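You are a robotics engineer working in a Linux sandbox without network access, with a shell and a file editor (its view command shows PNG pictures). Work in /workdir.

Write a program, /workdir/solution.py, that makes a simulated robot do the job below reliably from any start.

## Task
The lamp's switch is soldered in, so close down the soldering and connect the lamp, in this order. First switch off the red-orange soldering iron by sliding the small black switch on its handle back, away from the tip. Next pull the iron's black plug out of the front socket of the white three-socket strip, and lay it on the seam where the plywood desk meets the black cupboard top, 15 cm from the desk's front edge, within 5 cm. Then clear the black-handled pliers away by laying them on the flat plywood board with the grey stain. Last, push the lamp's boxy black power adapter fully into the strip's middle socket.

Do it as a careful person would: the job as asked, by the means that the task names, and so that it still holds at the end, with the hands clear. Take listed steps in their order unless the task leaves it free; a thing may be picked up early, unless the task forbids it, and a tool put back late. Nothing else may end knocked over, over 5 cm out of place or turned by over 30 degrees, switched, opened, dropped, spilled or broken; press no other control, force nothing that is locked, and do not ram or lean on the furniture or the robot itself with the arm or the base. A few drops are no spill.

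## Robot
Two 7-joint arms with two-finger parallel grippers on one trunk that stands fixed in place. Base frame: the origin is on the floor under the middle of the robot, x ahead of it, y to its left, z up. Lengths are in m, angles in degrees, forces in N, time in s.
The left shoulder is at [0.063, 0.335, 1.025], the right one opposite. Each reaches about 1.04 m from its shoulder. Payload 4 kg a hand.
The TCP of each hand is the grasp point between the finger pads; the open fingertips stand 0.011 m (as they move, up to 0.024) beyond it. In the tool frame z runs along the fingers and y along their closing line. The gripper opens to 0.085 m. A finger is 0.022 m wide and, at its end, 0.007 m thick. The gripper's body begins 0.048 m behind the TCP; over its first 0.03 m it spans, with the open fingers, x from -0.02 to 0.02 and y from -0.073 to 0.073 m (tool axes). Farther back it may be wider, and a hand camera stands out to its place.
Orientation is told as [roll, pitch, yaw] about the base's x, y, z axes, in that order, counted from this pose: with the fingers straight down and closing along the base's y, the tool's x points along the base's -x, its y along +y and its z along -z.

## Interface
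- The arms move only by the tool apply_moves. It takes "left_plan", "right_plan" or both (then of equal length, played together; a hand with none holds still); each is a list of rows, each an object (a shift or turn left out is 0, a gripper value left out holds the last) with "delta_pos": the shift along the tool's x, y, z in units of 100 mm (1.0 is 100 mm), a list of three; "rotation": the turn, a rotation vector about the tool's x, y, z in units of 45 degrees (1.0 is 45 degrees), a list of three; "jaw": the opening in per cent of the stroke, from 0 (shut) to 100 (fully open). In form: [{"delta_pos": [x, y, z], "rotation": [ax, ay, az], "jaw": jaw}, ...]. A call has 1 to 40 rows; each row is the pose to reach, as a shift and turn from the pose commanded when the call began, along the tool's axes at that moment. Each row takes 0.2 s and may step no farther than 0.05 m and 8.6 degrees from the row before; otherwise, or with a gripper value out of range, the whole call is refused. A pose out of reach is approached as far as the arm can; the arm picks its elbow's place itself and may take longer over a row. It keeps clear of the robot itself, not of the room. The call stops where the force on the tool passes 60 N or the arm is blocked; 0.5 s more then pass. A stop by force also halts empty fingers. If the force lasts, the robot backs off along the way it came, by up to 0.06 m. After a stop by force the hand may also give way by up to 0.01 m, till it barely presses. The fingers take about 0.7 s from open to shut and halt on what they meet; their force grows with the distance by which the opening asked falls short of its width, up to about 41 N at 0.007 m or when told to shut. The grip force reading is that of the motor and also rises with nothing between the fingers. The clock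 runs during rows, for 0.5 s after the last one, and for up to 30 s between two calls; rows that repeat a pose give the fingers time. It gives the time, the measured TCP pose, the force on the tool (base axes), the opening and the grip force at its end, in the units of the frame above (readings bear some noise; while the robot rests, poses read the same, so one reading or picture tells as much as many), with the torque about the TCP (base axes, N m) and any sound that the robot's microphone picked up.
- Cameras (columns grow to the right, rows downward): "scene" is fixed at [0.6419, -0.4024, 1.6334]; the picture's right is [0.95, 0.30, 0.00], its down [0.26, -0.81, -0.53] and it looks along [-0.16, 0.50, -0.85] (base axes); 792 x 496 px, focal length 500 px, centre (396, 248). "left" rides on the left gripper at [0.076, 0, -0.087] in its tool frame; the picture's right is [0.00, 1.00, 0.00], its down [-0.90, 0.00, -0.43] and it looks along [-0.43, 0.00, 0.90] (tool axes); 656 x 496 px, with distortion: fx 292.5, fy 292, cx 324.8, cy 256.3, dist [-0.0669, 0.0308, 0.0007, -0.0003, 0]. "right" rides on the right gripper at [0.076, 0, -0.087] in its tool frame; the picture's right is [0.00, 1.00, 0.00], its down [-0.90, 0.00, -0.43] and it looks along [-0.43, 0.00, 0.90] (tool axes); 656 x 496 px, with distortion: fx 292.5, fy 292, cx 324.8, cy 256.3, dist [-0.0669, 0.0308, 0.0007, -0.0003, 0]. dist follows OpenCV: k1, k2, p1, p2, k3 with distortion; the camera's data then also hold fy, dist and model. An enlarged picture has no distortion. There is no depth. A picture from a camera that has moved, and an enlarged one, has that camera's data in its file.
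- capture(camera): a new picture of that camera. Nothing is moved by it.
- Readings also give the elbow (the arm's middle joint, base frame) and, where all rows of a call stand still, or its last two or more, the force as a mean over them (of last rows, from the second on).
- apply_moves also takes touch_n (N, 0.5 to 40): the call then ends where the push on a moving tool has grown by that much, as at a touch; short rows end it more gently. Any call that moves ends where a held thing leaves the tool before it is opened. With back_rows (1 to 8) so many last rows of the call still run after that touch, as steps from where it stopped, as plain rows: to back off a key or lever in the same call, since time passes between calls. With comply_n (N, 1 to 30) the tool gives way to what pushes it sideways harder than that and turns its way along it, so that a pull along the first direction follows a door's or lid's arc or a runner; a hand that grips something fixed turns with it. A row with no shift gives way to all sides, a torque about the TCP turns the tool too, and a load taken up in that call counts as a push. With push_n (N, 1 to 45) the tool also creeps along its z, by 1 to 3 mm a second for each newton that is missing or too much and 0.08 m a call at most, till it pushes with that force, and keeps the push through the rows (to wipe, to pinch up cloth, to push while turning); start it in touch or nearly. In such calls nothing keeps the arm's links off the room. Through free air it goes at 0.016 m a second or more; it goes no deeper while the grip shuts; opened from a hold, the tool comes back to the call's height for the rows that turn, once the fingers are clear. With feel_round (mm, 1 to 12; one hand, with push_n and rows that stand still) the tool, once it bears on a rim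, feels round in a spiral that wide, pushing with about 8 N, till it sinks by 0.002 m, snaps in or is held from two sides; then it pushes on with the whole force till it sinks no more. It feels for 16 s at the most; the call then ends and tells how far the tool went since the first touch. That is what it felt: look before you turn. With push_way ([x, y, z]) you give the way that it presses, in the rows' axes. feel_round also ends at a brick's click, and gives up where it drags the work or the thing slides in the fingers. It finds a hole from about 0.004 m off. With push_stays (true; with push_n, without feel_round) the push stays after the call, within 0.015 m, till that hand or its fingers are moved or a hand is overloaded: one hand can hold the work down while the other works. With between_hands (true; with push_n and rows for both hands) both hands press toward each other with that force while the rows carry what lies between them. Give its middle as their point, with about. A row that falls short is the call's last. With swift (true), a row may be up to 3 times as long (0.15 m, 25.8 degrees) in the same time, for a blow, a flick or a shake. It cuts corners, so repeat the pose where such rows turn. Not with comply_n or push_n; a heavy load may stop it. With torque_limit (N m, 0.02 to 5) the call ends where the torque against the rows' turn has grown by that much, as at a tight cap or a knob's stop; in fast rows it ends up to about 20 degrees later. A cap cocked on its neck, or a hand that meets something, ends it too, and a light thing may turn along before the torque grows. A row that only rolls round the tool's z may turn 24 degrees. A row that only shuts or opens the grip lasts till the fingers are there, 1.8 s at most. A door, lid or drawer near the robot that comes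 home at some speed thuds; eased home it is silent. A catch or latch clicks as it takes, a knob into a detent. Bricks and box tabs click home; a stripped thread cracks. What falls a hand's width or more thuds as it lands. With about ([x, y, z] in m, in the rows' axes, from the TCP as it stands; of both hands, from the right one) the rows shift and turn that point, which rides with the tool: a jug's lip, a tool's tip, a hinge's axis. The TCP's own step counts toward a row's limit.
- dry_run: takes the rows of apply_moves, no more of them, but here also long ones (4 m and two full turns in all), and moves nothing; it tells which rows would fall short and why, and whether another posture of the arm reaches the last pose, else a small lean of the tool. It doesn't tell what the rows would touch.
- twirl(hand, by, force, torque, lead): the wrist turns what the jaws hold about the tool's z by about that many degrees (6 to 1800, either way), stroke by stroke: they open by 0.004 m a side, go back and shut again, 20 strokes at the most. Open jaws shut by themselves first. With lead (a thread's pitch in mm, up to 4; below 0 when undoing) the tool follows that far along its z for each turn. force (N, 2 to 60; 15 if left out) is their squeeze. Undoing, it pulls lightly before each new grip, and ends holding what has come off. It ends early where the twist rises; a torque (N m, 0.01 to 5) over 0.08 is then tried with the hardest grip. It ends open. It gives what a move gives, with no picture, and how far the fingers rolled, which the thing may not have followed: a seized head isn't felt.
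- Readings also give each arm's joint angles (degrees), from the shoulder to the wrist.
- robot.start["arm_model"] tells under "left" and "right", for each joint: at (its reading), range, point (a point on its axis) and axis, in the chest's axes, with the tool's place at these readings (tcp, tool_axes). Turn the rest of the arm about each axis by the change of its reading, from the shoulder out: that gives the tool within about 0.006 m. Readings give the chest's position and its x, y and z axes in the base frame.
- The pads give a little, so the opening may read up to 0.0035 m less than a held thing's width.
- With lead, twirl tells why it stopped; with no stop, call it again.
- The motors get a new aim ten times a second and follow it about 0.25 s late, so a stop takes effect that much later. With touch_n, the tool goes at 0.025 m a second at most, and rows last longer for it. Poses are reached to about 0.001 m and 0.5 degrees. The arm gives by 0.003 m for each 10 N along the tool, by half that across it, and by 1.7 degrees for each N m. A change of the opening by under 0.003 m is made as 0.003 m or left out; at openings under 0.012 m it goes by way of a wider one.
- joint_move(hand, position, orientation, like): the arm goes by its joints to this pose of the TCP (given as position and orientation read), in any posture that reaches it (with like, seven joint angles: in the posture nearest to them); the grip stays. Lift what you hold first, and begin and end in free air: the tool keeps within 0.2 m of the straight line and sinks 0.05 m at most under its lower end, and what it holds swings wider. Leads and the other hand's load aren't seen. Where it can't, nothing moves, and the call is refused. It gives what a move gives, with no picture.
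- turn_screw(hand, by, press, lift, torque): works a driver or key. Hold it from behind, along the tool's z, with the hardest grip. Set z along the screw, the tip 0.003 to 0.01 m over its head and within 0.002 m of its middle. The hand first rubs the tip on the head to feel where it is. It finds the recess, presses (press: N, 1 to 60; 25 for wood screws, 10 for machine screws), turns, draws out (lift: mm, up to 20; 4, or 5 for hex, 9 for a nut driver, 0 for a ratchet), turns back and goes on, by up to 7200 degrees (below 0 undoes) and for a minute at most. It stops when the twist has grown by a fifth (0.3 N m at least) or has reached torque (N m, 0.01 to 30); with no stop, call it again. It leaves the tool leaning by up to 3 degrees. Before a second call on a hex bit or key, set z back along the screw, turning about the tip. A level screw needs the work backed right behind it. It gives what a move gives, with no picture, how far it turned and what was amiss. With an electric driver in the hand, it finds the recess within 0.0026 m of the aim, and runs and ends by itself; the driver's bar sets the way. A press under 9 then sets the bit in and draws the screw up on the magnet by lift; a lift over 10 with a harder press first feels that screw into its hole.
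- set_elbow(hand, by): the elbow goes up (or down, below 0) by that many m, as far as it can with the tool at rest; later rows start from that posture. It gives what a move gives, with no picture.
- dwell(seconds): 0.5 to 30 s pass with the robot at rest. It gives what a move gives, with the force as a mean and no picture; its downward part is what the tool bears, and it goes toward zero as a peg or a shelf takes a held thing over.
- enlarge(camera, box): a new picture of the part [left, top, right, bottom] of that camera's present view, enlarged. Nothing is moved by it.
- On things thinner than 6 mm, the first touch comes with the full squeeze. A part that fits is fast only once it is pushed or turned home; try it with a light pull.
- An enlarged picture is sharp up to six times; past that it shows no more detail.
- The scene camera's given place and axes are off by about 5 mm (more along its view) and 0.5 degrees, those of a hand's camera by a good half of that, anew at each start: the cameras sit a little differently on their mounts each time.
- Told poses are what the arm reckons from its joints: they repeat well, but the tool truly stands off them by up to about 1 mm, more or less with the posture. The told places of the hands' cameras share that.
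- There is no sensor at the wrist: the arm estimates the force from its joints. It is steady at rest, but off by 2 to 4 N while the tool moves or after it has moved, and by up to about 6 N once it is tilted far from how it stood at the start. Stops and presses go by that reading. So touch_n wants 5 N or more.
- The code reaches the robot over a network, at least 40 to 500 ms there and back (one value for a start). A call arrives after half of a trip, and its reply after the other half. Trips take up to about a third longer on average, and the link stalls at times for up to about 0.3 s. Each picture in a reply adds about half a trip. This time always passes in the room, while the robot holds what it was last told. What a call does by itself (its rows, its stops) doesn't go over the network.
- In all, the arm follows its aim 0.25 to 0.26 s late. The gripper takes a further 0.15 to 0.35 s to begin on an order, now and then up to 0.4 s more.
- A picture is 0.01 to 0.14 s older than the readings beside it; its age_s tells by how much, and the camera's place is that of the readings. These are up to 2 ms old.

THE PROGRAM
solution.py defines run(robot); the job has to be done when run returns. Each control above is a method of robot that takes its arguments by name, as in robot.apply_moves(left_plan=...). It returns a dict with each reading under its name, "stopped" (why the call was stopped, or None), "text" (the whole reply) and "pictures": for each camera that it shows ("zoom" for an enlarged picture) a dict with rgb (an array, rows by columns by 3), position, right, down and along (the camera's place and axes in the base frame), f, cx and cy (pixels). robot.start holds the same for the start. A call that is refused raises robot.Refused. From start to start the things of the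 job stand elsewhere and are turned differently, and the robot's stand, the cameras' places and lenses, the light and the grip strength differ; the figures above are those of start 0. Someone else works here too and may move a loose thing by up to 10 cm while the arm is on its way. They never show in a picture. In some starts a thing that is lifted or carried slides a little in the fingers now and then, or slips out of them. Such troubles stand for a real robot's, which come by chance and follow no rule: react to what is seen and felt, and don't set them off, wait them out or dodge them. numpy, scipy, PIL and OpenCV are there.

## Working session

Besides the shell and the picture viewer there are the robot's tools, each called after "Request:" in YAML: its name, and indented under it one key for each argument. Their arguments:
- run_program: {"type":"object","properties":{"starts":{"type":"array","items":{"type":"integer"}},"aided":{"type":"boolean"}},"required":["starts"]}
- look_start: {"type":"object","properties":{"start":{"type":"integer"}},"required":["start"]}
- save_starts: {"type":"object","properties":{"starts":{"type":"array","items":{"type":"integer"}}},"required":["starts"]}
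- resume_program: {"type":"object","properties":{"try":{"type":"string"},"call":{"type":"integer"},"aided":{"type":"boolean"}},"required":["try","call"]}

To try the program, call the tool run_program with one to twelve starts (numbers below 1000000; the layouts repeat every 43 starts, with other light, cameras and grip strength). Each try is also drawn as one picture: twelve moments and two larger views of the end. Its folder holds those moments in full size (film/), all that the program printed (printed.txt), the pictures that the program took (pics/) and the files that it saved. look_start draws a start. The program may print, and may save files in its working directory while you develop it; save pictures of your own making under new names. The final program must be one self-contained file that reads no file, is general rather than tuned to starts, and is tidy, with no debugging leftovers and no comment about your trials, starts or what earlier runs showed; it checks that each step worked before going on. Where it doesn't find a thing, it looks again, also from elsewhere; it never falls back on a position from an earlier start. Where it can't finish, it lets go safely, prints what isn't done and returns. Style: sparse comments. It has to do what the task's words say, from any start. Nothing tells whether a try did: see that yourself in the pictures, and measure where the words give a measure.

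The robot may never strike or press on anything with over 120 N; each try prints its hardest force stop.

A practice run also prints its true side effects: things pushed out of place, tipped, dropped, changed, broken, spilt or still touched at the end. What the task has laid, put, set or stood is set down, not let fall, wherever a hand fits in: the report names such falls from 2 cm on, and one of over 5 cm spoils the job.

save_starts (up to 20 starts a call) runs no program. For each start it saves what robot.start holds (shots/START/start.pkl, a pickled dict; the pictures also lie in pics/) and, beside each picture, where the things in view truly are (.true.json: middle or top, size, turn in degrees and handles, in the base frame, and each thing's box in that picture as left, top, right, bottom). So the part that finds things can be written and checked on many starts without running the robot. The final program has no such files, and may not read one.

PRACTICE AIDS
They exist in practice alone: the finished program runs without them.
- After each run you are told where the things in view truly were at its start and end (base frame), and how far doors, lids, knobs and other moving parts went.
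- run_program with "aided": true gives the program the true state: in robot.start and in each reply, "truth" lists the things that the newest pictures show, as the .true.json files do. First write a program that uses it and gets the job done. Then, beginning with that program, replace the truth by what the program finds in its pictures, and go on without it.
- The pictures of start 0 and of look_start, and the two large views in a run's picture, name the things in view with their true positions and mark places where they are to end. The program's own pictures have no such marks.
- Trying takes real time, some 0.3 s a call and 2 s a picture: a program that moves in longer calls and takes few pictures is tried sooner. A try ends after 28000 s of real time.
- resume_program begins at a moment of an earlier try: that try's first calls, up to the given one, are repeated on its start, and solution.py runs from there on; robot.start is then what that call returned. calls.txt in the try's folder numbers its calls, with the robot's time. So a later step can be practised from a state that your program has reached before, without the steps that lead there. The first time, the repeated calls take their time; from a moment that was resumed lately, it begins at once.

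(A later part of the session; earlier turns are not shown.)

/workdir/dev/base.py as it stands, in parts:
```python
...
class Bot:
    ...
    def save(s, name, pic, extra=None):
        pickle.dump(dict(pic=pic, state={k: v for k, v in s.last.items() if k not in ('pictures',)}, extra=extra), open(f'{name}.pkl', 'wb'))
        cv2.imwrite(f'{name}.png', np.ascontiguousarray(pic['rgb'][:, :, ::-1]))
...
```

```bash
cd /workdir && for s in 175 177 182; do echo "== $s"; awk '$1>=135 && $1<=200 {printf "%s:%s:%s ", $1,$2,substr($4,1,5)}' runs/041_start$s/calls.txt; echo; ls runs/041_start$s/pics | grep zoom.png | tail -17 | tr '\n' ' '; echo; done; for s in 172 176 179 180 175; do grep -B5 -A3 joint_move runs/041_start$s/calls.txt | tail -9 | tr '\n' ';'; echo; done; grep -c joint_move runs/036_*/calls.txt runs/032_*/calls.txt | tr '\n' ' '
python3 - <<'EOF'
from PIL import Image
import glob
W=Image.new('RGB',(1320,750))
for r,s in enumerate((175,177,182)):
    f=sorted(glob.glob(f'runs/041_start{s}/pics/*_zoom.png'))[-14:]
    for c,i in enumerate((0,3,6,7)):
        W.paste(Image.open(f[i]).convert('RGB').resize((330,250)),(c*330,r*250))
    print(s,[f[i][-12:] for i in (0,3,6,7)])
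W.save('dev/m041.png')
EOF
```

```text
== 175
135:254.3:apply 136:257.6:apply 137:259.4:apply 138:260.8:apply 139:262.3:apply 140:263.7:apply 141:266.2:apply 142:266.5:enlar 143:270.6:apply 144:273.5:set_e 145:276.2:apply 146:277.3:apply 147:278.5:apply 148:278.7:enlar 149:280.4:set_e 150:282.7:apply 151:283.0:enlar 152:286.1:apply 153:289.1:apply 154:290.8:apply 155:292.8:apply 156:295.2:apply 157:296.8:apply 158:298.0:apply 159:299.1:apply 160:300.7:apply 161:302.4:apply 162:305.1:apply 163:307.1:set_e 164:309.8:apply 165:310.0:enlar 166:311.7:set_e 167:315.0:apply 168:315.3:enlar 169:317.0:set_e 170:318.8:apply 171:319.1:enlar 172:320.9:apply 173:321.2:enlar 174:323.1:apply 175:323.3:enlar 176:357.0:apply 177:357.3:enlar 178:360.0:set_e 179:362.9:apply 180:365.9:apply 181:367.6:apply 182:369.7:apply 183:372.0:apply 184:373.4:set_e 185:375.8:apply 186:377.0:set_e 187:379.4:apply 188:380.7:set_e 189:383.2:apply 190:384.5:apply 191:384.8:enlar 192:386.3:apply 193:390.4:apply 194:392.2:apply 195:397.3:apply 196:398.6:apply 197:400.2:apply 198:401.6:apply 199:404.5:apply 200:404.7:enlar 
156_zoom.png 173_zoom.png 179_zoom.png 183_zoom.png 198_zoom.png 202_zoom.png 205_zoom.png 207_zoom.png 209_zoom.png 212_zoom.png 227_zoom.png 237_zoom.png 240_zoom.png 243_zoom.png 245_zoom.png 247_zoom.png 286_zoom.png 
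== 177
135:231.3:apply 136:231.4:enlar 137:235.0:apply 138:237.6:set_e 139:240.2:apply 140:241.1:apply 141:242.1:apply 142:242.2:enlar 143:243.7:set_e 144:245.9:apply 145:245.9:enlar 146:248.8:apply 147:251.5:apply 148:253.1:apply 149:254.8:apply 150:257.0:apply 151:258.4:apply 152:259.4:apply 153:260.4:apply 154:261.7:apply 155:263.1:apply 156:265.7:apply 157:267.6:set_e 158:270.0:apply 159:270.1:enlar 160:271.5:set_e 161:274.7:apply 162:274.8:enlar 163:276.5:set_e 164:278.1:apply 165:278.1:enlar 166:279.8:apply 167:279.8:enlar 168:281.6:apply 169:281.7:enlar 170:313.4:set_e 171:316.8:apply 172:316.9:enlar 173:319.4:set_e 174:322.2:apply 175:325.0:apply 176:326.5:apply 177:328.4:apply 178:330.6:apply 179:331.9:set_e 180:334.1:apply 181:336.3:apply 182:337.7:set_e 183:339.9:apply 184:341.0:apply 185:342.0:apply 186:342.1:enlar 187:343.4:apply 188:347.6:apply 189:348.6:apply 190:351.3:apply 191:352.7:apply 192:354.1:apply 193:355.3:apply 194:358.3:apply 195:358.4:enlar 196:361.6:apply 197:361.7:enlar 198:363.5:set_e 199:364.9:apply 200:365.0:enlar 
145_zoom.png 165_zoom.png 171_zoom.png 175_zoom.png 190_zoom.png 194_zoom.png 197_zoom.png 199_zoom.png 201_zoom.png 205_zoom.png 220_zoom.png 230_zoom.png 232_zoom.png 235_zoom.png 237_zoom.png 240_zoom.png 276_zoom.png 
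== 182
135:267.4:apply 136:270.0:set_e 137:272.6:apply 138:272.9:enlar 139:274.6:set_e 140:277.0:apply 141:277.3:enlar 142:280.4:apply 143:283.4:apply 144:285.3:apply 145:287.4:apply 146:289.3:apply 147:290.9:apply 148:292.1:apply 149:293.3:apply 150:294.9:apply 151:297.7:apply 152:298.8:set_e 153:301.6:apply 154:303.6:set_e 155:306.2:apply 156:307.4:apply 157:308.6:apply 158:308.9:enlar 159:312.5:apply 160:312.8:enlar 161:315.0:set_e 162:316.8:apply 163:317.1:enlar 164:319.0:apply 165:319.3:enlar 166:321.3:apply 167:321.6:enlar 168:355.3:apply 169:355.6:enlar 170:358.2:set_e 171:361.0:apply 172:364.1:apply 173:365.9:apply 174:367.8:apply 175:370.2:apply 176:371.8:set_e 177:374.2:apply 178:376.6:apply 179:378.2:set_e 180:380.6:apply 181:381.9:apply 182:382.2:enlar 183:383.8:apply 184:388.2:apply 185:390.2:apply 186:399.8:apply 187:401.4:apply 188:403.0:apply 189:404.4:apply 190:405.7:set_e 191:408.9:apply 192:409.2:enlar 193:411.4:set_e 194:414.8:apply 195:415.1:enlar 196:417.1:set_e 197:418.7:apply 198:419.0:enlar 199:420.9:apply 200:421.2:enlar 
147_zoom.png 164_zoom.png 168_zoom.png 172_zoom.png 191_zoom.png 193_zoom.png 196_zoom.png 198_zoom.png 201_zoom.png 204_zoom.png 218_zoom.png 229_zoom.png 232_zoom.png 235_zoom.png 238_zoom.png 240_zoom.png 277_zoom.png 
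193 385.2 s apply_moves;194 386.4 s apply_moves;195 387.6 s apply_moves;196 389.7 s apply_moves;197 391.5 s apply_moves;198 394.7 s joint_move;199 396.5 s apply_moves;200 399.4 s apply_moves;201 400.6 s apply_moves;
196 375.3 s apply_moves;197 376.5 s apply_moves;198 377.7 s apply_moves;199 379.9 s apply_moves;200 381.7 s apply_moves;201 385.1 s joint_move;202 386.8 s apply_moves;203 389.6 s apply_moves;204 390.8 s apply_moves;
194 384.4 s apply_moves;195 385.7 s apply_moves;196 386.9 s apply_moves;197 389.1 s apply_moves;198 391.0 s apply_moves;199 394.4 s joint_move;200 396.1 s apply_moves;201 399.0 s apply_moves;202 400.2 s apply_moves;
198 379.1 s apply_moves;199 380.3 s apply_moves;200 381.4 s apply_moves;201 383.6 s apply_moves;202 385.4 s apply_moves;203 388.7 s joint_move;204 389.8 s apply_moves;205 393.0 s apply_moves;206 394.2 s apply_moves;
224 446.1 s apply_moves;225 447.3 s apply_moves;226 448.4 s apply_moves;227 450.6 s apply_moves;228 452.3 s apply_moves;229 455.8 s joint_move;230 456.9 s apply_moves;231 460.3 s apply_moves;232 461.4 s apply_moves;
runs/036_start142/calls.txt:2 runs/036_start143/calls.txt:2 runs/036_start144/calls.txt:3 runs/036_start145/calls.txt:3 runs/036_start146/calls.txt:2 runs/036_start147/calls.txt:4 runs/036_start148/calls.txt:2 runs/036_start149/calls.txt:2 runs/036_start150/calls.txt:3 runs/036_start151/calls.txt:2 runs/032_start129/calls.txt:2 runs/032_start130/calls.txt:2 runs/032_start131/calls.txt:2 runs/032_start132/calls.txt:2 runs/032_start133/calls.txt:3 runs/032_start134/calls.txt:2 runs/032_start135/calls.txt:2 runs/032_start136/calls.txt:3 runs/032_start139/calls.txt:2 runs/032_start141/calls.txt:3 175 ['183_zoom.png', '205_zoom.png', '212_zoom.png', '227_zoom.png']
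177 ['175_zoom.png', '197_zoom.png', '205_zoom.png', '220_zoom.png']
182 ['172_zoom.png', '196_zoom.png', '204_zoom.png', '218_zoom.png']
```

View /workdir/dev/m041.png

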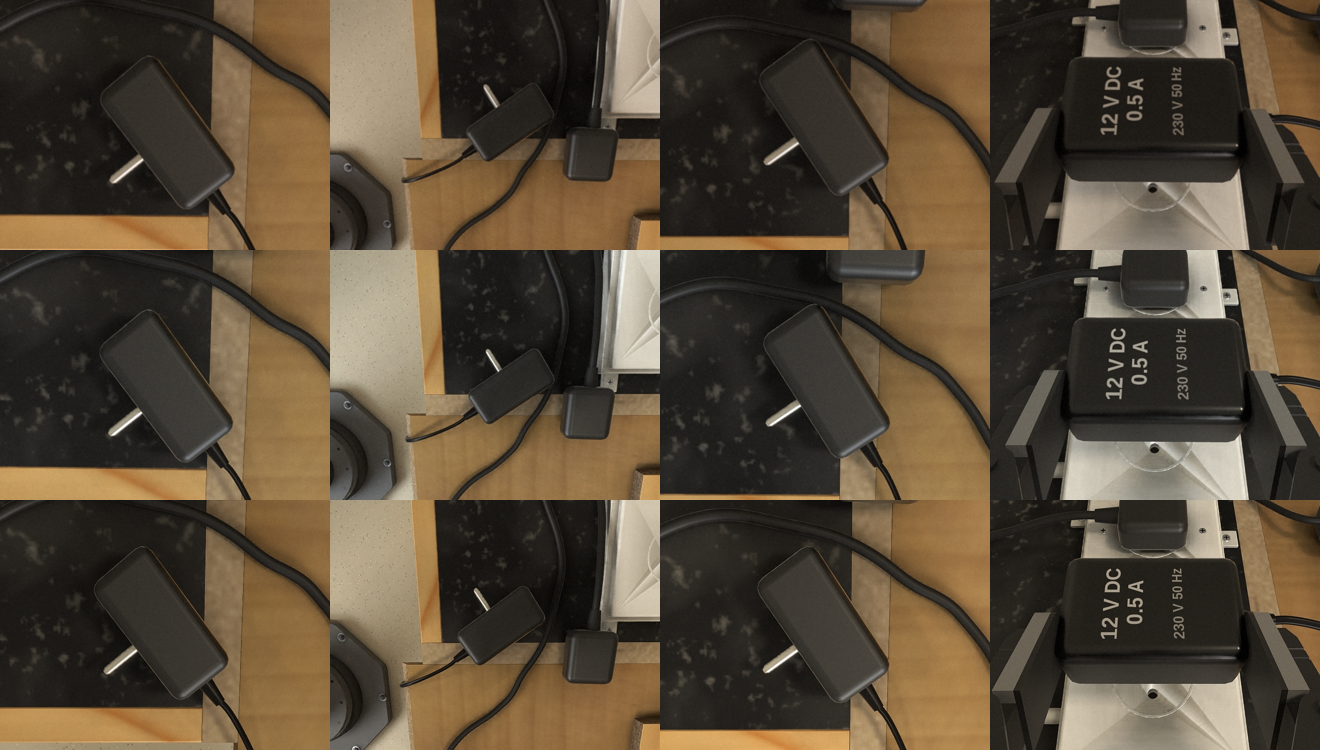

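```bash
cd /workdir && cat > solution.py <<'EOF'
def run(robot):
    R = robot.start
    print({k: v for k, v in R.items() if k in ('t', 'stopped', 'left_position', 'left_orientation', 'left_force', 'left_grip_width', 'left_grip_force', 'left_joint angles')})
    print(R['text'].split('chest axes')[-1].partition('\n')[2])
    for o in robot.capture(camera='scene').get('truth', []):
        if 'adapter' in o['name']: print(o)
EOF
```

```text
(no output)
```

Request:
resume_program:
  try: "041_start175"
  call: 156
  aided: true

```text
start 175: the program ran to its end; ended at 296 s after 1 calls; force stops 0; side effects: adapter was not pressed home; picture: runs/042_start175/film.png
truly, at the start (base frame, m): soldering iron switch middle [0.518, 0.046, 0.784], slid to 0.007 (shut 0.0, open 0.007); soldering iron plug middle [0.705, 0.36, 0.783], turned 180.0 degrees; flat-nose pliers middle [0.623, -0.199, 0.756], turned -90.0 degrees; plywood offcut middle [0.78, 0.12, 0.759], turned -90.0 degrees; lamp power adapter middle [0.566, 0.325, 0.77], turned -58.0 degrees; socket middle [0.795, 0.36, 0.776], turned 180.0 degrees; wired switch rocker middle [0.492, -0.129, 0.765], turned to -8.0 degrees (shut -8.0, open 8.0); wired rocker switch middle [0.498, -0.122, 0.759], turned -36.0 degrees; soldering iron middle [0.52, 0.061, 0.766], turned -96.0 degrees; supply return wire middle [0.481, -0.107, 0.737]; soldering iron cord middle [0.626, 0.486, 0.757]; lamp return wire middle [0.533, -0.089, 0.754]; switch wire middle [0.535, -0.094, 0.755]; threaded heat-shrink sleeve middle [0.479, -0.125, 0.732], turned 165.0 degrees; threaded heat-shrink sleeve middle [0.559, -0.09, 0.757], turned -147.0 degrees; threaded heat-shrink sleeve middle [0.555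, -0.086, 0.753], turned -164.0 degrees
truly, at the end (base frame, m): soldering iron switch middle [0.519, 0.053, 0.784], slid to -0.0 (shut 0.0, open 0.007); soldering iron plug middle [0.651, 0.287, 0.771], turned 178.0 degrees; flat-nose pliers middle [0.755, 0.116, 0.774], turned -8.0 degrees; plywood offcut middle [0.78, 0.12, 0.759], turned -90.0 degrees; lamp power adapter middle [0.584, 0.317, 0.77], turned -73.0 degrees; socket middle [0.795, 0.36, 0.776], turned 180.0 degrees; soldering iron cord middle [0.615, 0.455, 0.756]; soldering iron middle [0.519, 0.06, 0.766], turned -96.0 degrees; solder wire middle [0.61, 0.066, 0.751]; heat gun plug middle [0.885, 0.36, 0.783], turned 180.0 degrees; solder spool middle [0.624, 0.007, 0.763], turned -20.0 degrees; pliers handle middle [0.814, 0.101, 0.773], turned to 40.6 degrees (shut 0.0, open 44.0); supply lead middle [0.49, 0.11, 0.617]; pine drawer middle [0.698, 0.51, 0.619], slid to 0.0 (shut 0.0, open 0.36); wooden stick middle [0.56, -0.39, 0.752], turned -76.0 degrees; heat gun middle [0.9, 0.132, 0.772], turned -90.0 degrees
truly, parts that move: soldering iron switch slides from 0 (shut) to 7 (open) mm: 7 at the start, -0 to 7 on the way, -0 at the end; wired switch rocker turns from -8 (shut) to 8 (open) degrees: -8 at the start, -8 to -8 on the way, -8 at the end; pliers handle turns from 0 (shut) to 44 (open) degrees: 41 at the start, 40.2 to 41 on the way, 40.6 at the end; spare switch rocker turns from -8 (shut) to 8 (open) degrees: -8 at the start, -8 to -8 on the way, -8 at the end; heat gun switch slides from 0 (shut) to 9 (open) mm: 0 at the start, 0 to 0 on the way, 0 at the end; pine drawer slides from 0 (shut) to 360 (open) mm: 0 at the start, 0 to 0 on the way, 0 at the end
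{'stopped': 'stopped in row 8 (left hand): the held thing left the tool; the commanded pose is now the measured one', 't': 295.2, 'left_position': [0.578, 0.3071, 0.8674], 'left_orientation': [0.1, -32.0, 129.4], 'left_force': [-1.1, 2.1, 0.4], 'left_grip_width': 0.0488, 'left_grip_force': 1.9, 'left_joint angles': [29.2, 60.6, 40.3, 57.8, -10.0, 91.5, 52.6]}
stopped in row 8 (left hand): the held thing left the tool; the commanded pose is now the measured one
{'name': 'lamp power adapter', 'centre': [0.584, 0.317, 0.77], 'size': [0.04, 0.062, 0.048], 'yaw': -73.0, 'tilt': 90, 'foot_top_z': [0.75, 0.79]}
```

Request:
resume_program:
  try: "041_start177"
  call: 150
  aided: true

```text
start 177: the program ran to its end; ended at 257 s after 1 calls; force stops 0; side effects: adapter was not pressed home; picture: runs/043_start177/film.png
truly, at the start (base frame, m): soldering iron switch middle [0.518, -0.004, 0.784], slid to 0.007 (shut 0.0, open 0.007); soldering iron plug middle [0.705, 0.31, 0.783], turned 180.0 degrees; flat-nose pliers middle [0.623, -0.249, 0.756], turned -90.0 degrees; plywood offcut middle [0.78, 0.07, 0.759], turned -90.0 degrees; lamp power adapter middle [0.566, 0.275, 0.77], turned -58.0 degrees; socket middle [0.795, 0.31, 0.776], turned 180.0 degrees; wired switch rocker middle [0.492, -0.179, 0.765], turned to -8.0 degrees (shut -8.0, open 8.0); wired rocker switch middle [0.498, -0.172, 0.759], turned -36.0 degrees; switch wire middle [0.535, -0.144, 0.755]; lamp return wire middle [0.533, -0.139, 0.754]; threaded heat-shrink sleeve middle [0.558, -0.14, 0.757], turned -147.0 degrees; supply return wire middle [0.481, -0.157, 0.737]; threaded heat-shrink sleeve middle [0.555, -0.136, 0.753], turned -164.0 degrees; threaded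 heat-shrink sleeve middle [0.479, -0.175, 0.732], turned 165.0 degrees; lamp lead fork middle [0.577, -0.121, 0.756], turned -131.0 degrees; soldering iron cord middle [0.626, 0.436, 0.757]
truly, at the end (base frame, m): soldering iron switch middle [0.519, 0.003, 0.784], slid to -0.0 (shut 0.0, open 0.007); soldering iron plug middle [0.647, 0.235, 0.771], turned 178.0 degrees; flat-nose pliers middle [0.756, 0.073, 0.774], turned -9.0 degrees; plywood offcut middle [0.78, 0.07, 0.759], turned -90.0 degrees; lamp power adapter middle [0.582, 0.262, 0.77], turned -70.0 degrees; socket middle [0.795, 0.31, 0.776], turned 180.0 degrees; soldering iron cord middle [0.614, 0.405, 0.756]; soldering iron middle [0.52, 0.01, 0.766], turned -96.0 degrees; solder wire middle [0.61, 0.016, 0.751]; heat gun plug middle [0.885, 0.31, 0.783], turned 180.0 degrees; solder spool middle [0.624, -0.043, 0.763], turned -20.0 degrees; pliers handle middle [0.815, 0.058, 0.773], turned to 40.8 degrees (shut 0.0, open 44.0); supply lead middle [0.496, 0.058, 0.616]; pine drawer middle [0.698, 0.46, 0.619], slid to 0.0 (shut 0.0, open 0.36); wired switch rocker middle [0.492, -0.179, 0.765], turned to -8.0 degrees (shut -8.0, open 8.0); wired rocker switch middle [0.498, -0.172, 0.759], turned -36.0 degrees
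truly, parts that move: soldering iron switch slides from 0 (shut) to 7 (open) mm: 7 at the start, -0 to 7 on the way, -0 at the end; wired switch rocker turns from -8 (shut) to 8 (open) degrees: -8 at the start, -8 to -8 on the way, -8 at the end; pliers handle turns from 0 (shut) to 44 (open) degrees: 41 at the start, 40.8 to 41 on the way, 40.8 at the end; heat gun switch slides from 0 (shut) to 9 (open) mm: 0 at the start, 0 to 0 on the way, 0 at the end; pine drawer slides from 0 (shut) to 360 (open) mm: 0 at the start, 0 to 0 on the way, 0 at the end
{'stopped': 'stopped in row 8 (left hand): the held thing left the tool; the commanded pose is now the measured one', 't': 257.0, 'left_position': [0.579, 0.2566, 0.8681], 'left_orientation': [-0.1, -32.1, 129.5], 'left_force': [-3.2, 1.0, 1.4], 'left_grip_width': 0.0355, 'left_grip_force': 2.2, 'left_joint angles': [31.0, 61.7, 36.2, 52.7, -9.0, 95.7, 46.6]}
stopped in row 8 (left hand): the held thing left the tool; the commanded pose is now the measured one
{'name': 'lamp power adapter', 'centre': [0.582, 0.262, 0.77], 'size': [0.04, 0.062, 0.048], 'yaw': -70.0, 'tilt': 90, 'foot_top_z': [0.75, 0.79]}
```

Request:
resume_program:
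  try: "041_start182"
  call: 146
  aided: true

```text
start 182: the program ran to its end; ended at 290 s after 1 calls; force stops 0; side effects: none; picture: runs/044_start182/film.png
truly, at the start (base frame, m): soldering iron switch middle [0.518, -0.054, 0.784], slid to 0.007 (shut 0.0, open 0.007); soldering iron plug middle [0.705, 0.26, 0.783], turned -180.0 degrees; flat-nose pliers middle [0.624, -0.299, 0.756], turned -90.0 degrees; plywood offcut middle [0.78, 0.02, 0.759], turned -90.0 degrees; lamp power adapter middle [0.566, 0.225, 0.77], turned -58.0 degrees; socket middle [0.795, 0.26, 0.776], turned 180.0 degrees; wired switch rocker middle [0.492, -0.229, 0.765], turned to -8.0 degrees (shut -8.0, open 8.0); wired rocker switch middle [0.498, -0.222, 0.759], turned -36.0 degrees; pliers handle middle [0.618, -0.36, 0.755], turned to 41.0 degrees (shut 0.0, open 44.0); switch wire middle [0.535, -0.194, 0.755]; lamp return wire middle [0.533, -0.189, 0.754]; twisted wire joint middle [0.483, -0.188, 0.751], turned 134.0 degrees; threaded heat-shrink sleeve middle [0.559, -0.189, 0.757], turned -147.0 degrees; threaded heat-shrink sleeve middle [0.479, -0.224, 0.732], turned 165.0 degrees; supply return wire middle [0.481, -0.207, 0.737]; threaded heat-shrink sleeve middle [0.555, -0.185, 0.753], turned -164.0 degrees
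truly, at the end (base frame, m): soldering iron switch middle [0.519, -0.047, 0.784], slid to 0.0 (shut 0.0, open 0.007); soldering iron plug middle [0.649, 0.189, 0.771], turned 178.0 degrees; flat-nose pliers middle [0.757, 0.021, 0.774], turned -10.0 degrees; plywood offcut middle [0.78, 0.02, 0.759], turned -90.0 degrees; lamp power adapter middle [0.576, 0.218, 0.77], turned -56.0 degrees; socket middle [0.795, 0.26, 0.776], turned 180.0 degrees; soldering iron cord middle [0.614, 0.356, 0.756]; soldering iron middle [0.519, -0.04, 0.766], turned -96.0 degrees; solder wire middle [0.61, -0.034, 0.751]; heat gun plug middle [0.885, 0.26, 0.783], turned 180.0 degrees; solder spool middle [0.624, -0.093, 0.763], turned -20.0 degrees; pliers handle middle [0.816, 0.005, 0.773], turned to 40.6 degrees (shut 0.0, open 44.0); supply lead middle [0.495, 0.009, 0.614]; pine drawer middle [0.698, 0.41, 0.619], slid to 0.0 (shut 0.0, open 0.36); wired switch rocker middle [0.492, -0.229, 0.765], turned to -8.0 degrees (shut -8.0, open 8.0); wired rocker switch middle [0.498, -0.222, 0.759], turned -36.0 degrees
truly, parts that move: soldering iron switch slides from 0 (shut) to 7 (open) mm: 7 at the start, -0 to 7 on the way, 0 at the end; wired switch rocker turns from -8 (shut) to 8 (open) degrees: -8 at the start, -8 to -8 on the way, -8 at the end; pliers handle turns from 0 (shut) to 44 (open) degrees: 41 at the start, 40.6 to 41.7 on the way, 40.6 at the end; heat gun switch slides from 0 (shut) to 9 (open) mm: 0 at the start, 0 to 0 on the way, 0 at the end; pine drawer slides from 0 (shut) to 360 (open) mm: 0 at the start, 0 to 0 on the way, 0 at the end
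{'stopped': 'stopped in row 7 (left hand): the held thing left the tool; the commanded pose is now the measured one', 't': 289.3, 'left_position': [0.5771, 0.21, 0.8559], 'left_orientation': [0.1, -32.0, 129.8], 'left_force': [-1.8, 1.1, 0.0], 'left_grip_width': 0.0493, 'left_grip_force': 1.2, 'left_joint angles': [-148.9, -65.3, -144.0, 46.1, -11.1, 99.3, 44.1]}
stopped in row 7 (left hand): the held thing left the tool; the commanded pose is now the measured one
{'name': 'lamp power adapter', 'centre': [0.576, 0.218, 0.77], 'size': [0.04, 0.062, 0.048], 'yaw': -56.0, 'tilt': 90, 'foot_top_z': [0.75, 0.79]}
```

```bash
cd /workdir && cp dev/sol_041.py solution.py; tail -n 8 runs/04[2-4]_*/printed.txt
```

```text
==> runs/042_start175/printed.txt <==
{'stopped': 'stopped in row 8 (left hand): the held thing left the tool; the commanded pose is now the measured one', 't': 295.2, 'left_position': [0.578, 0.3071, 0.8674], 'left_orientation': [0.1, -32.0, 129.4], 'left_force': [-1.1, 2.1, 0.4], 'left_grip_width': 0.0488, 'left_grip_force': 1.9, 'left_joint angles': [29.2, 60.6, 40.3, 57.8, -10.0, 91.5, 52.6]}
stopped in row 8 (left hand): the held thing left the tool; the commanded pose is now the measured one
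{'name': 'lamp power adapter', 'centre': [0.584, 0.317, 0.77], 'size': [0.04, 0.062, 0.048], 'yaw': -73.0, 'tilt': 90, 'foot_top_z': [0.75, 0.79]}

==> runs/043_start177/printed.txt <==
{'stopped': 'stopped in row 8 (left hand): the held thing left the tool; the commanded pose is now the measured one', 't': 257.0, 'left_position': [0.579, 0.2566, 0.8681], 'left_orientation': [-0.1, -32.1, 129.5], 'left_force': [-3.2, 1.0, 1.4], 'left_grip_width': 0.0355, 'left_grip_force': 2.2, 'left_joint angles': [31.0, 61.7, 36.2, 52.7, -9.0, 95.7, 46.6]}
stopped in row 8 (left hand): the held thing left the tool; the commanded pose is now the measured one
{'name': 'lamp power adapter', 'centre': [0.582, 0.262, 0.77], 'size': [0.04, 0.062, 0.048], 'yaw': -70.0, 'tilt': 90, 'foot_top_z': [0.75, 0.79]}

==> runs/044_start182/printed.txt <==
{'stopped': 'stopped in row 7 (left hand): the held thing left the tool; the commanded pose is now the measured one', 't': 289.3, 'left_position': [0.5771, 0.21, 0.8559], 'left_orientation': [0.1, -32.0, 129.8], 'left_force': [-1.8, 1.1, 0.0], 'left_grip_width': 0.0493, 'left_grip_force': 1.2, 'left_joint angles': [-148.9, -65.3, -144.0, 46.1, -11.1, 99.3, 44.1]}
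stopped in row 7 (left hand): the held thing left the tool; the commanded pose is now the measured one
{'name': 'lamp power adapter', 'centre': [0.576, 0.218, 0.77], 'size': [0.04, 0.062, 0.048], 'yaw': -56.0, 'tilt': 90, 'foot_top_z': [0.75, 0.79]}
```

```bash
cd /workdir && cat > solution.py <<'EOF'
import numpy as np
from scipy.spatial.transform import Rotation
def run(robot):
    def show(R):
        ax = Rotation.from_euler('xyz', R['left_orientation'], degrees=True).as_matrix() @ np.diag([-1., 1, -1])
        o = [o for o in robot.capture(camera='left').get('truth', []) if 'adapter' in o['name']]
        rel = ((np.array(o[0]['centre']) - R['left_position']) @ ax).round(4) if o else None
        print(R['left_position'], 'w', R['left_grip_width'], 'gf', R['left_grip_force'], 'F', R['left_force'], 'in tool', rel, o and (o[0]['yaw'], o[0]['tilt'], o[0]['foot_top_z']), (R['stopped'] or '')[:70])
        return ax
    ax = show(robot.start)
    for _ in range(5):
        d = ax.T @ [0, 0, 0.015] / 0.1
        R = robot.apply_moves(left_plan=[{'delta_pos': (d * s).tolist()} for s in (0.5, 1, 1)])
        ax = show(R)
        if R['stopped']: break
EOF
awk '$1>=138 && $1<=152 {printf "%s:%s:%s ", $1,$2,substr($4,1,5)}' runs/041_start183/calls.txt
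```

```text
138:267.4:apply 139:268.8:apply 140:270.4:apply 141:271.8:apply 142:274.6:apply 143:274.9:enlar 144:279.0:apply 145:281.8:set_e 146:284.4:apply 147:284.7:enlar 148:287.3:apply 149:287.6:enlar 150:290.7:apply 151:293.7:apply 152:295.5:apply 
```

Request:
resume_program:
  try: "041_start175"
  call: 155
  aided: true

```text
start 175: the program ran to its end; ended at 301 s after 9 calls; force stops 0; side effects: none; picture: runs/045_start175/film.png
truly, at the start (base frame, m): soldering iron switch middle [0.518, 0.046, 0.784], slid to 0.007 (shut 0.0, open 0.007); soldering iron plug middle [0.705, 0.36, 0.783], turned 180.0 degrees; flat-nose pliers middle [0.623, -0.199, 0.756], turned -90.0 degrees; plywood offcut middle [0.78, 0.12, 0.759], turned -90.0 degrees; lamp power adapter middle [0.566, 0.325, 0.77], turned -58.0 degrees; socket middle [0.795, 0.36, 0.776], turned 180.0 degrees; wired switch rocker middle [0.492, -0.129, 0.765], turned to -8.0 degrees (shut -8.0, open 8.0); wired rocker switch middle [0.498, -0.122, 0.759], turned -36.0 degrees; soldering iron middle [0.52, 0.061, 0.766], turned -96.0 degrees; supply return wire middle [0.481, -0.107, 0.737]; soldering iron cord middle [0.626, 0.486, 0.757]; lamp return wire middle [0.533, -0.089, 0.754]; switch wire middle [0.535, -0.094, 0.755]; threaded heat-shrink sleeve middle [0.479, -0.125, 0.732], turned 165.0 degrees; threaded heat-shrink sleeve middle [0.559, -0.09, 0.757], turned -147.0 degrees; threaded heat-shrink sleeve middle [0.555, -0.086, 0.753], turned -164.0 degrees
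truly, at the end (base frame, m): soldering iron switch middle [0.519, 0.053, 0.784], slid to -0.0 (shut 0.0, open 0.007); soldering iron plug middle [0.651, 0.287, 0.771], turned 178.0 degrees; flat-nose pliers middle [0.755, 0.116, 0.774], turned -8.0 degrees; plywood offcut middle [0.78, 0.12, 0.759], turned -90.0 degrees; lamp power adapter middle [0.582, 0.312, 0.77], turned -69.0 degrees; socket middle [0.795, 0.36, 0.776], turned 180.0 degrees; soldering iron cord middle [0.615, 0.455, 0.756]; soldering iron middle [0.519, 0.06, 0.766], turned -96.0 degrees; solder wire middle [0.61, 0.066, 0.751]; solder spool middle [0.624, 0.007, 0.763], turned -20.0 degrees; heat gun plug middle [0.885, 0.36, 0.783], turned 180.0 degrees; supply lead middle [0.496, 0.11, 0.615]; pliers handle middle [0.814, 0.101, 0.773], turned to 40.6 degrees (shut 0.0, open 44.0); wooden stick middle [0.56, -0.39, 0.752], turned -76.0 degrees; heat gun middle [0.9, 0.132, 0.772], turned -90.0 degrees; heat gun switch middle [0.9, 0.135, 0.797], slid to 0.0 (shut 0.0, open 0.009)
truly, parts that move: soldering iron switch slides from 0 (shut) to 7 (open) mm: 7 at the start, -0 to 7 on the way, -0 at the end; wired switch rocker turns from -8 (shut) to 8 (open) degrees: -8 at the start, -8 to -8 on the way, -8 at the end; pliers handle turns from 0 (shut) to 44 (open) degrees: 41 at the start, 40.2 to 41 on the way, 40.6 at the end; spare switch rocker turns from -8 (shut) to 8 (open) degrees: -8 at the start, -8 to -8 on the way, -8 at the end; heat gun switch slides from 0 (shut) to 9 (open) mm: 0 at the start, 0 to 0 on the way, 0 at the end; pine drawer slides from 0 (shut) to 360 (open) mm: 0 at the start, 0 to 0 on the way, 0 at the end
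[0.5778, 0.307, 0.7927] w 0.0622 gf 48.5 F [0.8, -0.2, 4.3] in tool [-0.0064 -0.0002  0.0309] (101.0, 90, [0.75, 0.79]) 
[0.5778, 0.3069, 0.8074] w 0.0622 gf 48.8 F [-1.9, 0.7, -1.0] in tool [-0.0061 -0.0003  0.0315] (-24.0, 90, [0.764, 0.804]) 
[0.5774, 0.3073, 0.8225] w 0.0622 gf 48.7 F [-1.5, 1.8, 0.6] in tool [-0.0061 -0.0004  0.0304] (-20.0, 90, [0.78, 0.82]) 
[0.5778, 0.307, 0.8375] w 0.0622 gf 48.3 F [-1.9, 1.1, 0.2] in tool [-0.0065 -0.0002  0.0307] (-23.0, 90, [0.794, 0.835]) 
[0.578, 0.3069, 0.8524] w 0.0492 gf 1.6 F [-0.6, -1.0, 0.5] in tool [ 0.0427 -0.0066  0.0705] (-69.0, 90, [0.75, 0.79]) stopped in row 3 (left hand): the held thing left the tool; the comman
```

Request:
resume_program:
  try: "041_start182"
  call: 145
  aided: true

```text
start 182: the program ran to its end; ended at 292 s after 5 calls; force stops 0; side effects: adapter was not pressed home; picture: runs/046_start182/film.png
truly, at the start (base frame, m): soldering iron switch middle [0.518, -0.054, 0.784], slid to 0.007 (shut 0.0, open 0.007); soldering iron plug middle [0.705, 0.26, 0.783], turned -180.0 degrees; flat-nose pliers middle [0.624, -0.299, 0.756], turned -90.0 degrees; plywood offcut middle [0.78, 0.02, 0.759], turned -90.0 degrees; lamp power adapter middle [0.566, 0.225, 0.77], turned -58.0 degrees; socket middle [0.795, 0.26, 0.776], turned 180.0 degrees; wired switch rocker middle [0.492, -0.229, 0.765], turned to -8.0 degrees (shut -8.0, open 8.0); wired rocker switch middle [0.498, -0.222, 0.759], turned -36.0 degrees; pliers handle middle [0.618, -0.36, 0.755], turned to 41.0 degrees (shut 0.0, open 44.0); switch wire middle [0.535, -0.194, 0.755]; lamp return wire middle [0.533, -0.189, 0.754]; twisted wire joint middle [0.483, -0.188, 0.751], turned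 134.0 degrees; threaded heat-shrink sleeve middle [0.559, -0.189, 0.757], turned -147.0 degrees; threaded heat-shrink sleeve middle [0.479, -0.224, 0.732], turned 165.0 degrees; supply return wire middle [0.481, -0.207, 0.737]; threaded heat-shrink sleeve middle [0.555, -0.185, 0.753], turned -164.0 degrees
truly, at the end (base frame, m): soldering iron switch middle [0.519, -0.047, 0.784], slid to 0.0 (shut 0.0, open 0.007); soldering iron plug middle [0.649, 0.189, 0.771], turned 178.0 degrees; flat-nose pliers middle [0.757, 0.021, 0.774], turned -10.0 degrees; plywood offcut middle [0.78, 0.02, 0.759], turned -90.0 degrees; lamp power adapter middle [0.576, 0.22, 0.77], turned -59.0 degrees; socket middle [0.795, 0.26, 0.776], turned 180.0 degrees; soldering iron cord middle [0.614, 0.356, 0.756]; soldering iron middle [0.519, -0.04, 0.766], turned -96.0 degrees; solder wire middle [0.61, -0.034, 0.751]; supply lead middle [0.494, 0.011, 0.615]; solder spool middle [0.624, -0.093, 0.763], turned -20.0 degrees; heat gun plug middle [0.885, 0.26, 0.783], turned 180.0 degrees; pliers handle middle [0.816, 0.005, 0.773], turned to 40.6 degrees (shut 0.0, open 44.0); wired switch rocker middle [0.492, -0.229, 0.765], turned to -8.0 degrees (shut -8.0, open 8.0); wired rocker switch middle [0.498, -0.222, 0.759], turned -36.0 degrees; heat gun middle [0.9, 0.033, 0.772], turned -90.0 degrees
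truly, parts that move: soldering iron switch slides from 0 (shut) to 7 (open) mm: 7 at the start, -0 to 7 on the way, 0 at the end; wired switch rocker turns from -8 (shut) to 8 (open) degrees: -8 at the start, -8 to -8 on the way, -8 at the end; pliers handle turns from 0 (shut) to 44 (open) degrees: 41 at the start, 40.6 to 41.7 on the way, 40.6 at the end; heat gun switch slides from 0 (shut) to 9 (open) mm: 0 at the start, 0 to 0 on the way, 0 at the end; pine drawer slides from 0 (shut) to 360 (open) mm: 0 at the start, 0 to 0 on the way, 0 at the end
[0.5769, 0.2099, 0.7911] w 0.0624 gf 39.2 F [-1.7, 2.3, 1.1] in tool [-0.005  -0.0006  0.0281] (66.0, 90, [0.75, 0.79]) 
[0.5772, 0.2098, 0.8061] w 0.0624 gf 39.6 F [-2.5, 1.3, -1.3] in tool [-0.0052 -0.0004  0.0282] (-20.0, 90, [0.765, 0.805]) 
[0.5773, 0.2097, 0.8211] w 0.0512 gf 1.8 F [-2.2, 1.7, -0.4] in tool [ 0.0198 -0.0057  0.0479] (-59.0, 90, [0.75, 0.79]) stopped in row 3 (left hand): the held thing left the tool; the comman
```

```bash
cd /workdir && cp dev/sol_041.py solution.py; ls runs/045_*/pics | tail -12 | tr '\n' ' '
```

```text
189_left.json 189_left.png 191_left.json 191_left.png 194_left.json 194_left.png 196_left.json 196_left.png 198_left.json 198_left.png 
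```

```bash
cd /workdir && cmp solution.py runs/041_start183/solution.py && echo "solution.py is the file that ran"; wc -l solution.py; grep -nE "open\(|pickle|truth|_log|DROP|time\.sleep" solution.py; grep -n "print(" solution.py; python3 - <<'EOF'
import numpy as np
ends={172:((.599,.286),(.745,.36)),173:((.65,.233),(.795,.31)),174:((.649,.186),(.795,.26)),175:((.651,.287),(.795,.36)),176:((.544,.284),(.695,.36)),177:((.642,.229),(.795,.31)),178:((.599,.189),(.745,.26)),179:((.551,.238),(.695,.31)),180:((.594,.28),(.745,.36)),181:((.599,.237),(.745,.31)),182:((.649,.189),(.795,.26)),183:((.648,.289),(.795,.36))}
print({k:round(100*float(np.hypot(*(np.array(p)-s-np.array([-.146,-.072])))),1) for k,(p,s) in ends.items()},'cm from the seam point')
EOF
```

```text
solution.py is the file that ran
1133 solution.py
1132:            print(f"Stopped, as {error}. Not done: " + "; ".join(words for _, words in steps[number:]) + ".")
{172: 0.2, 173: 0.5, 174: 0.2, 175: 0.2, 176: 0.6, 177: 1.1, 178: 0.1, 179: 0.2, 180: 0.9, 181: 0.1, 182: 0.1, 183: 0.1} cm from the seam point
```

View /workdir/runs/041_start177/film.png

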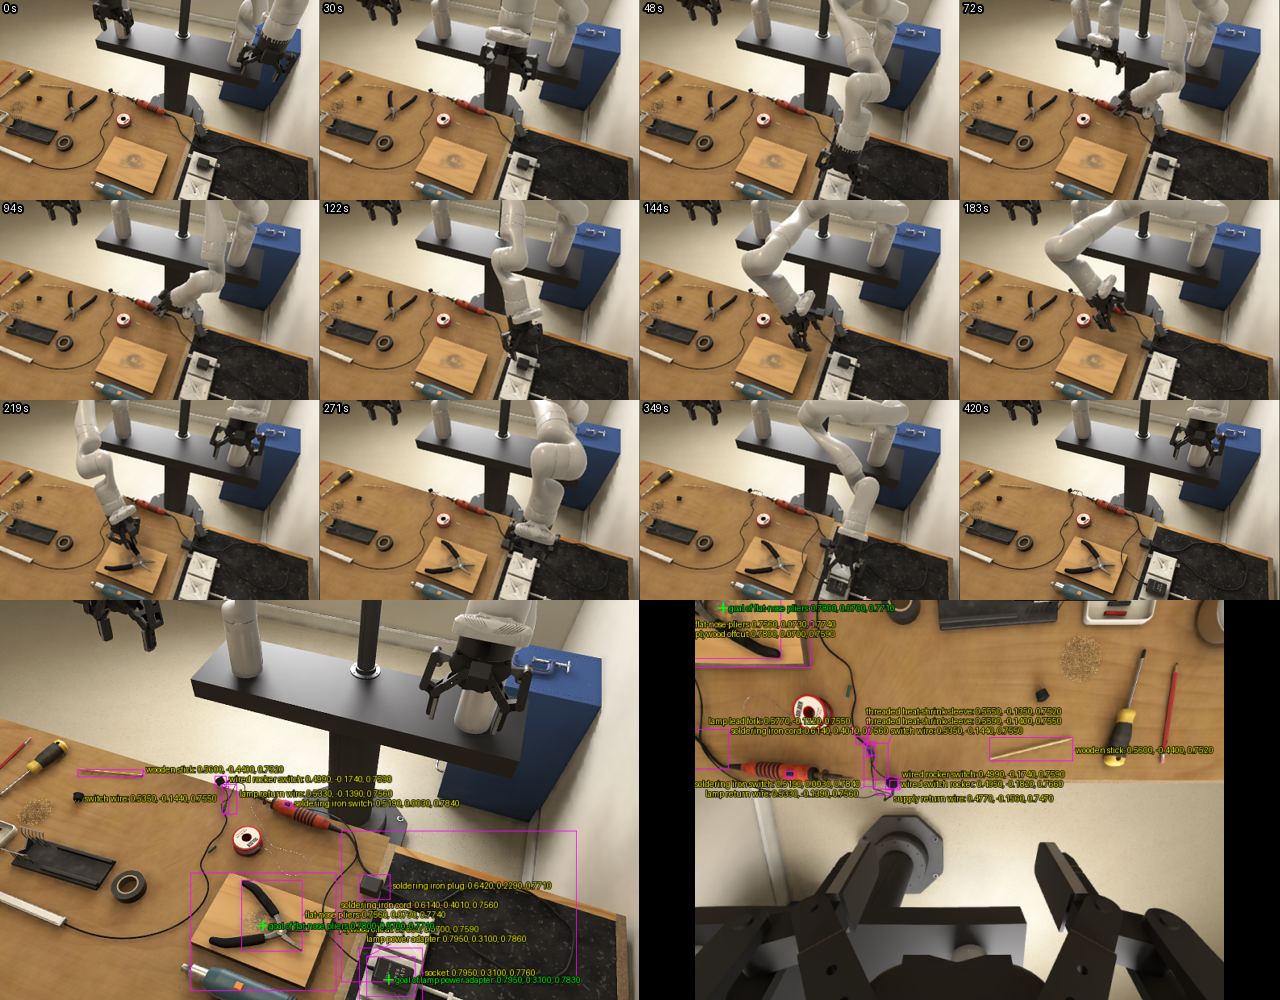

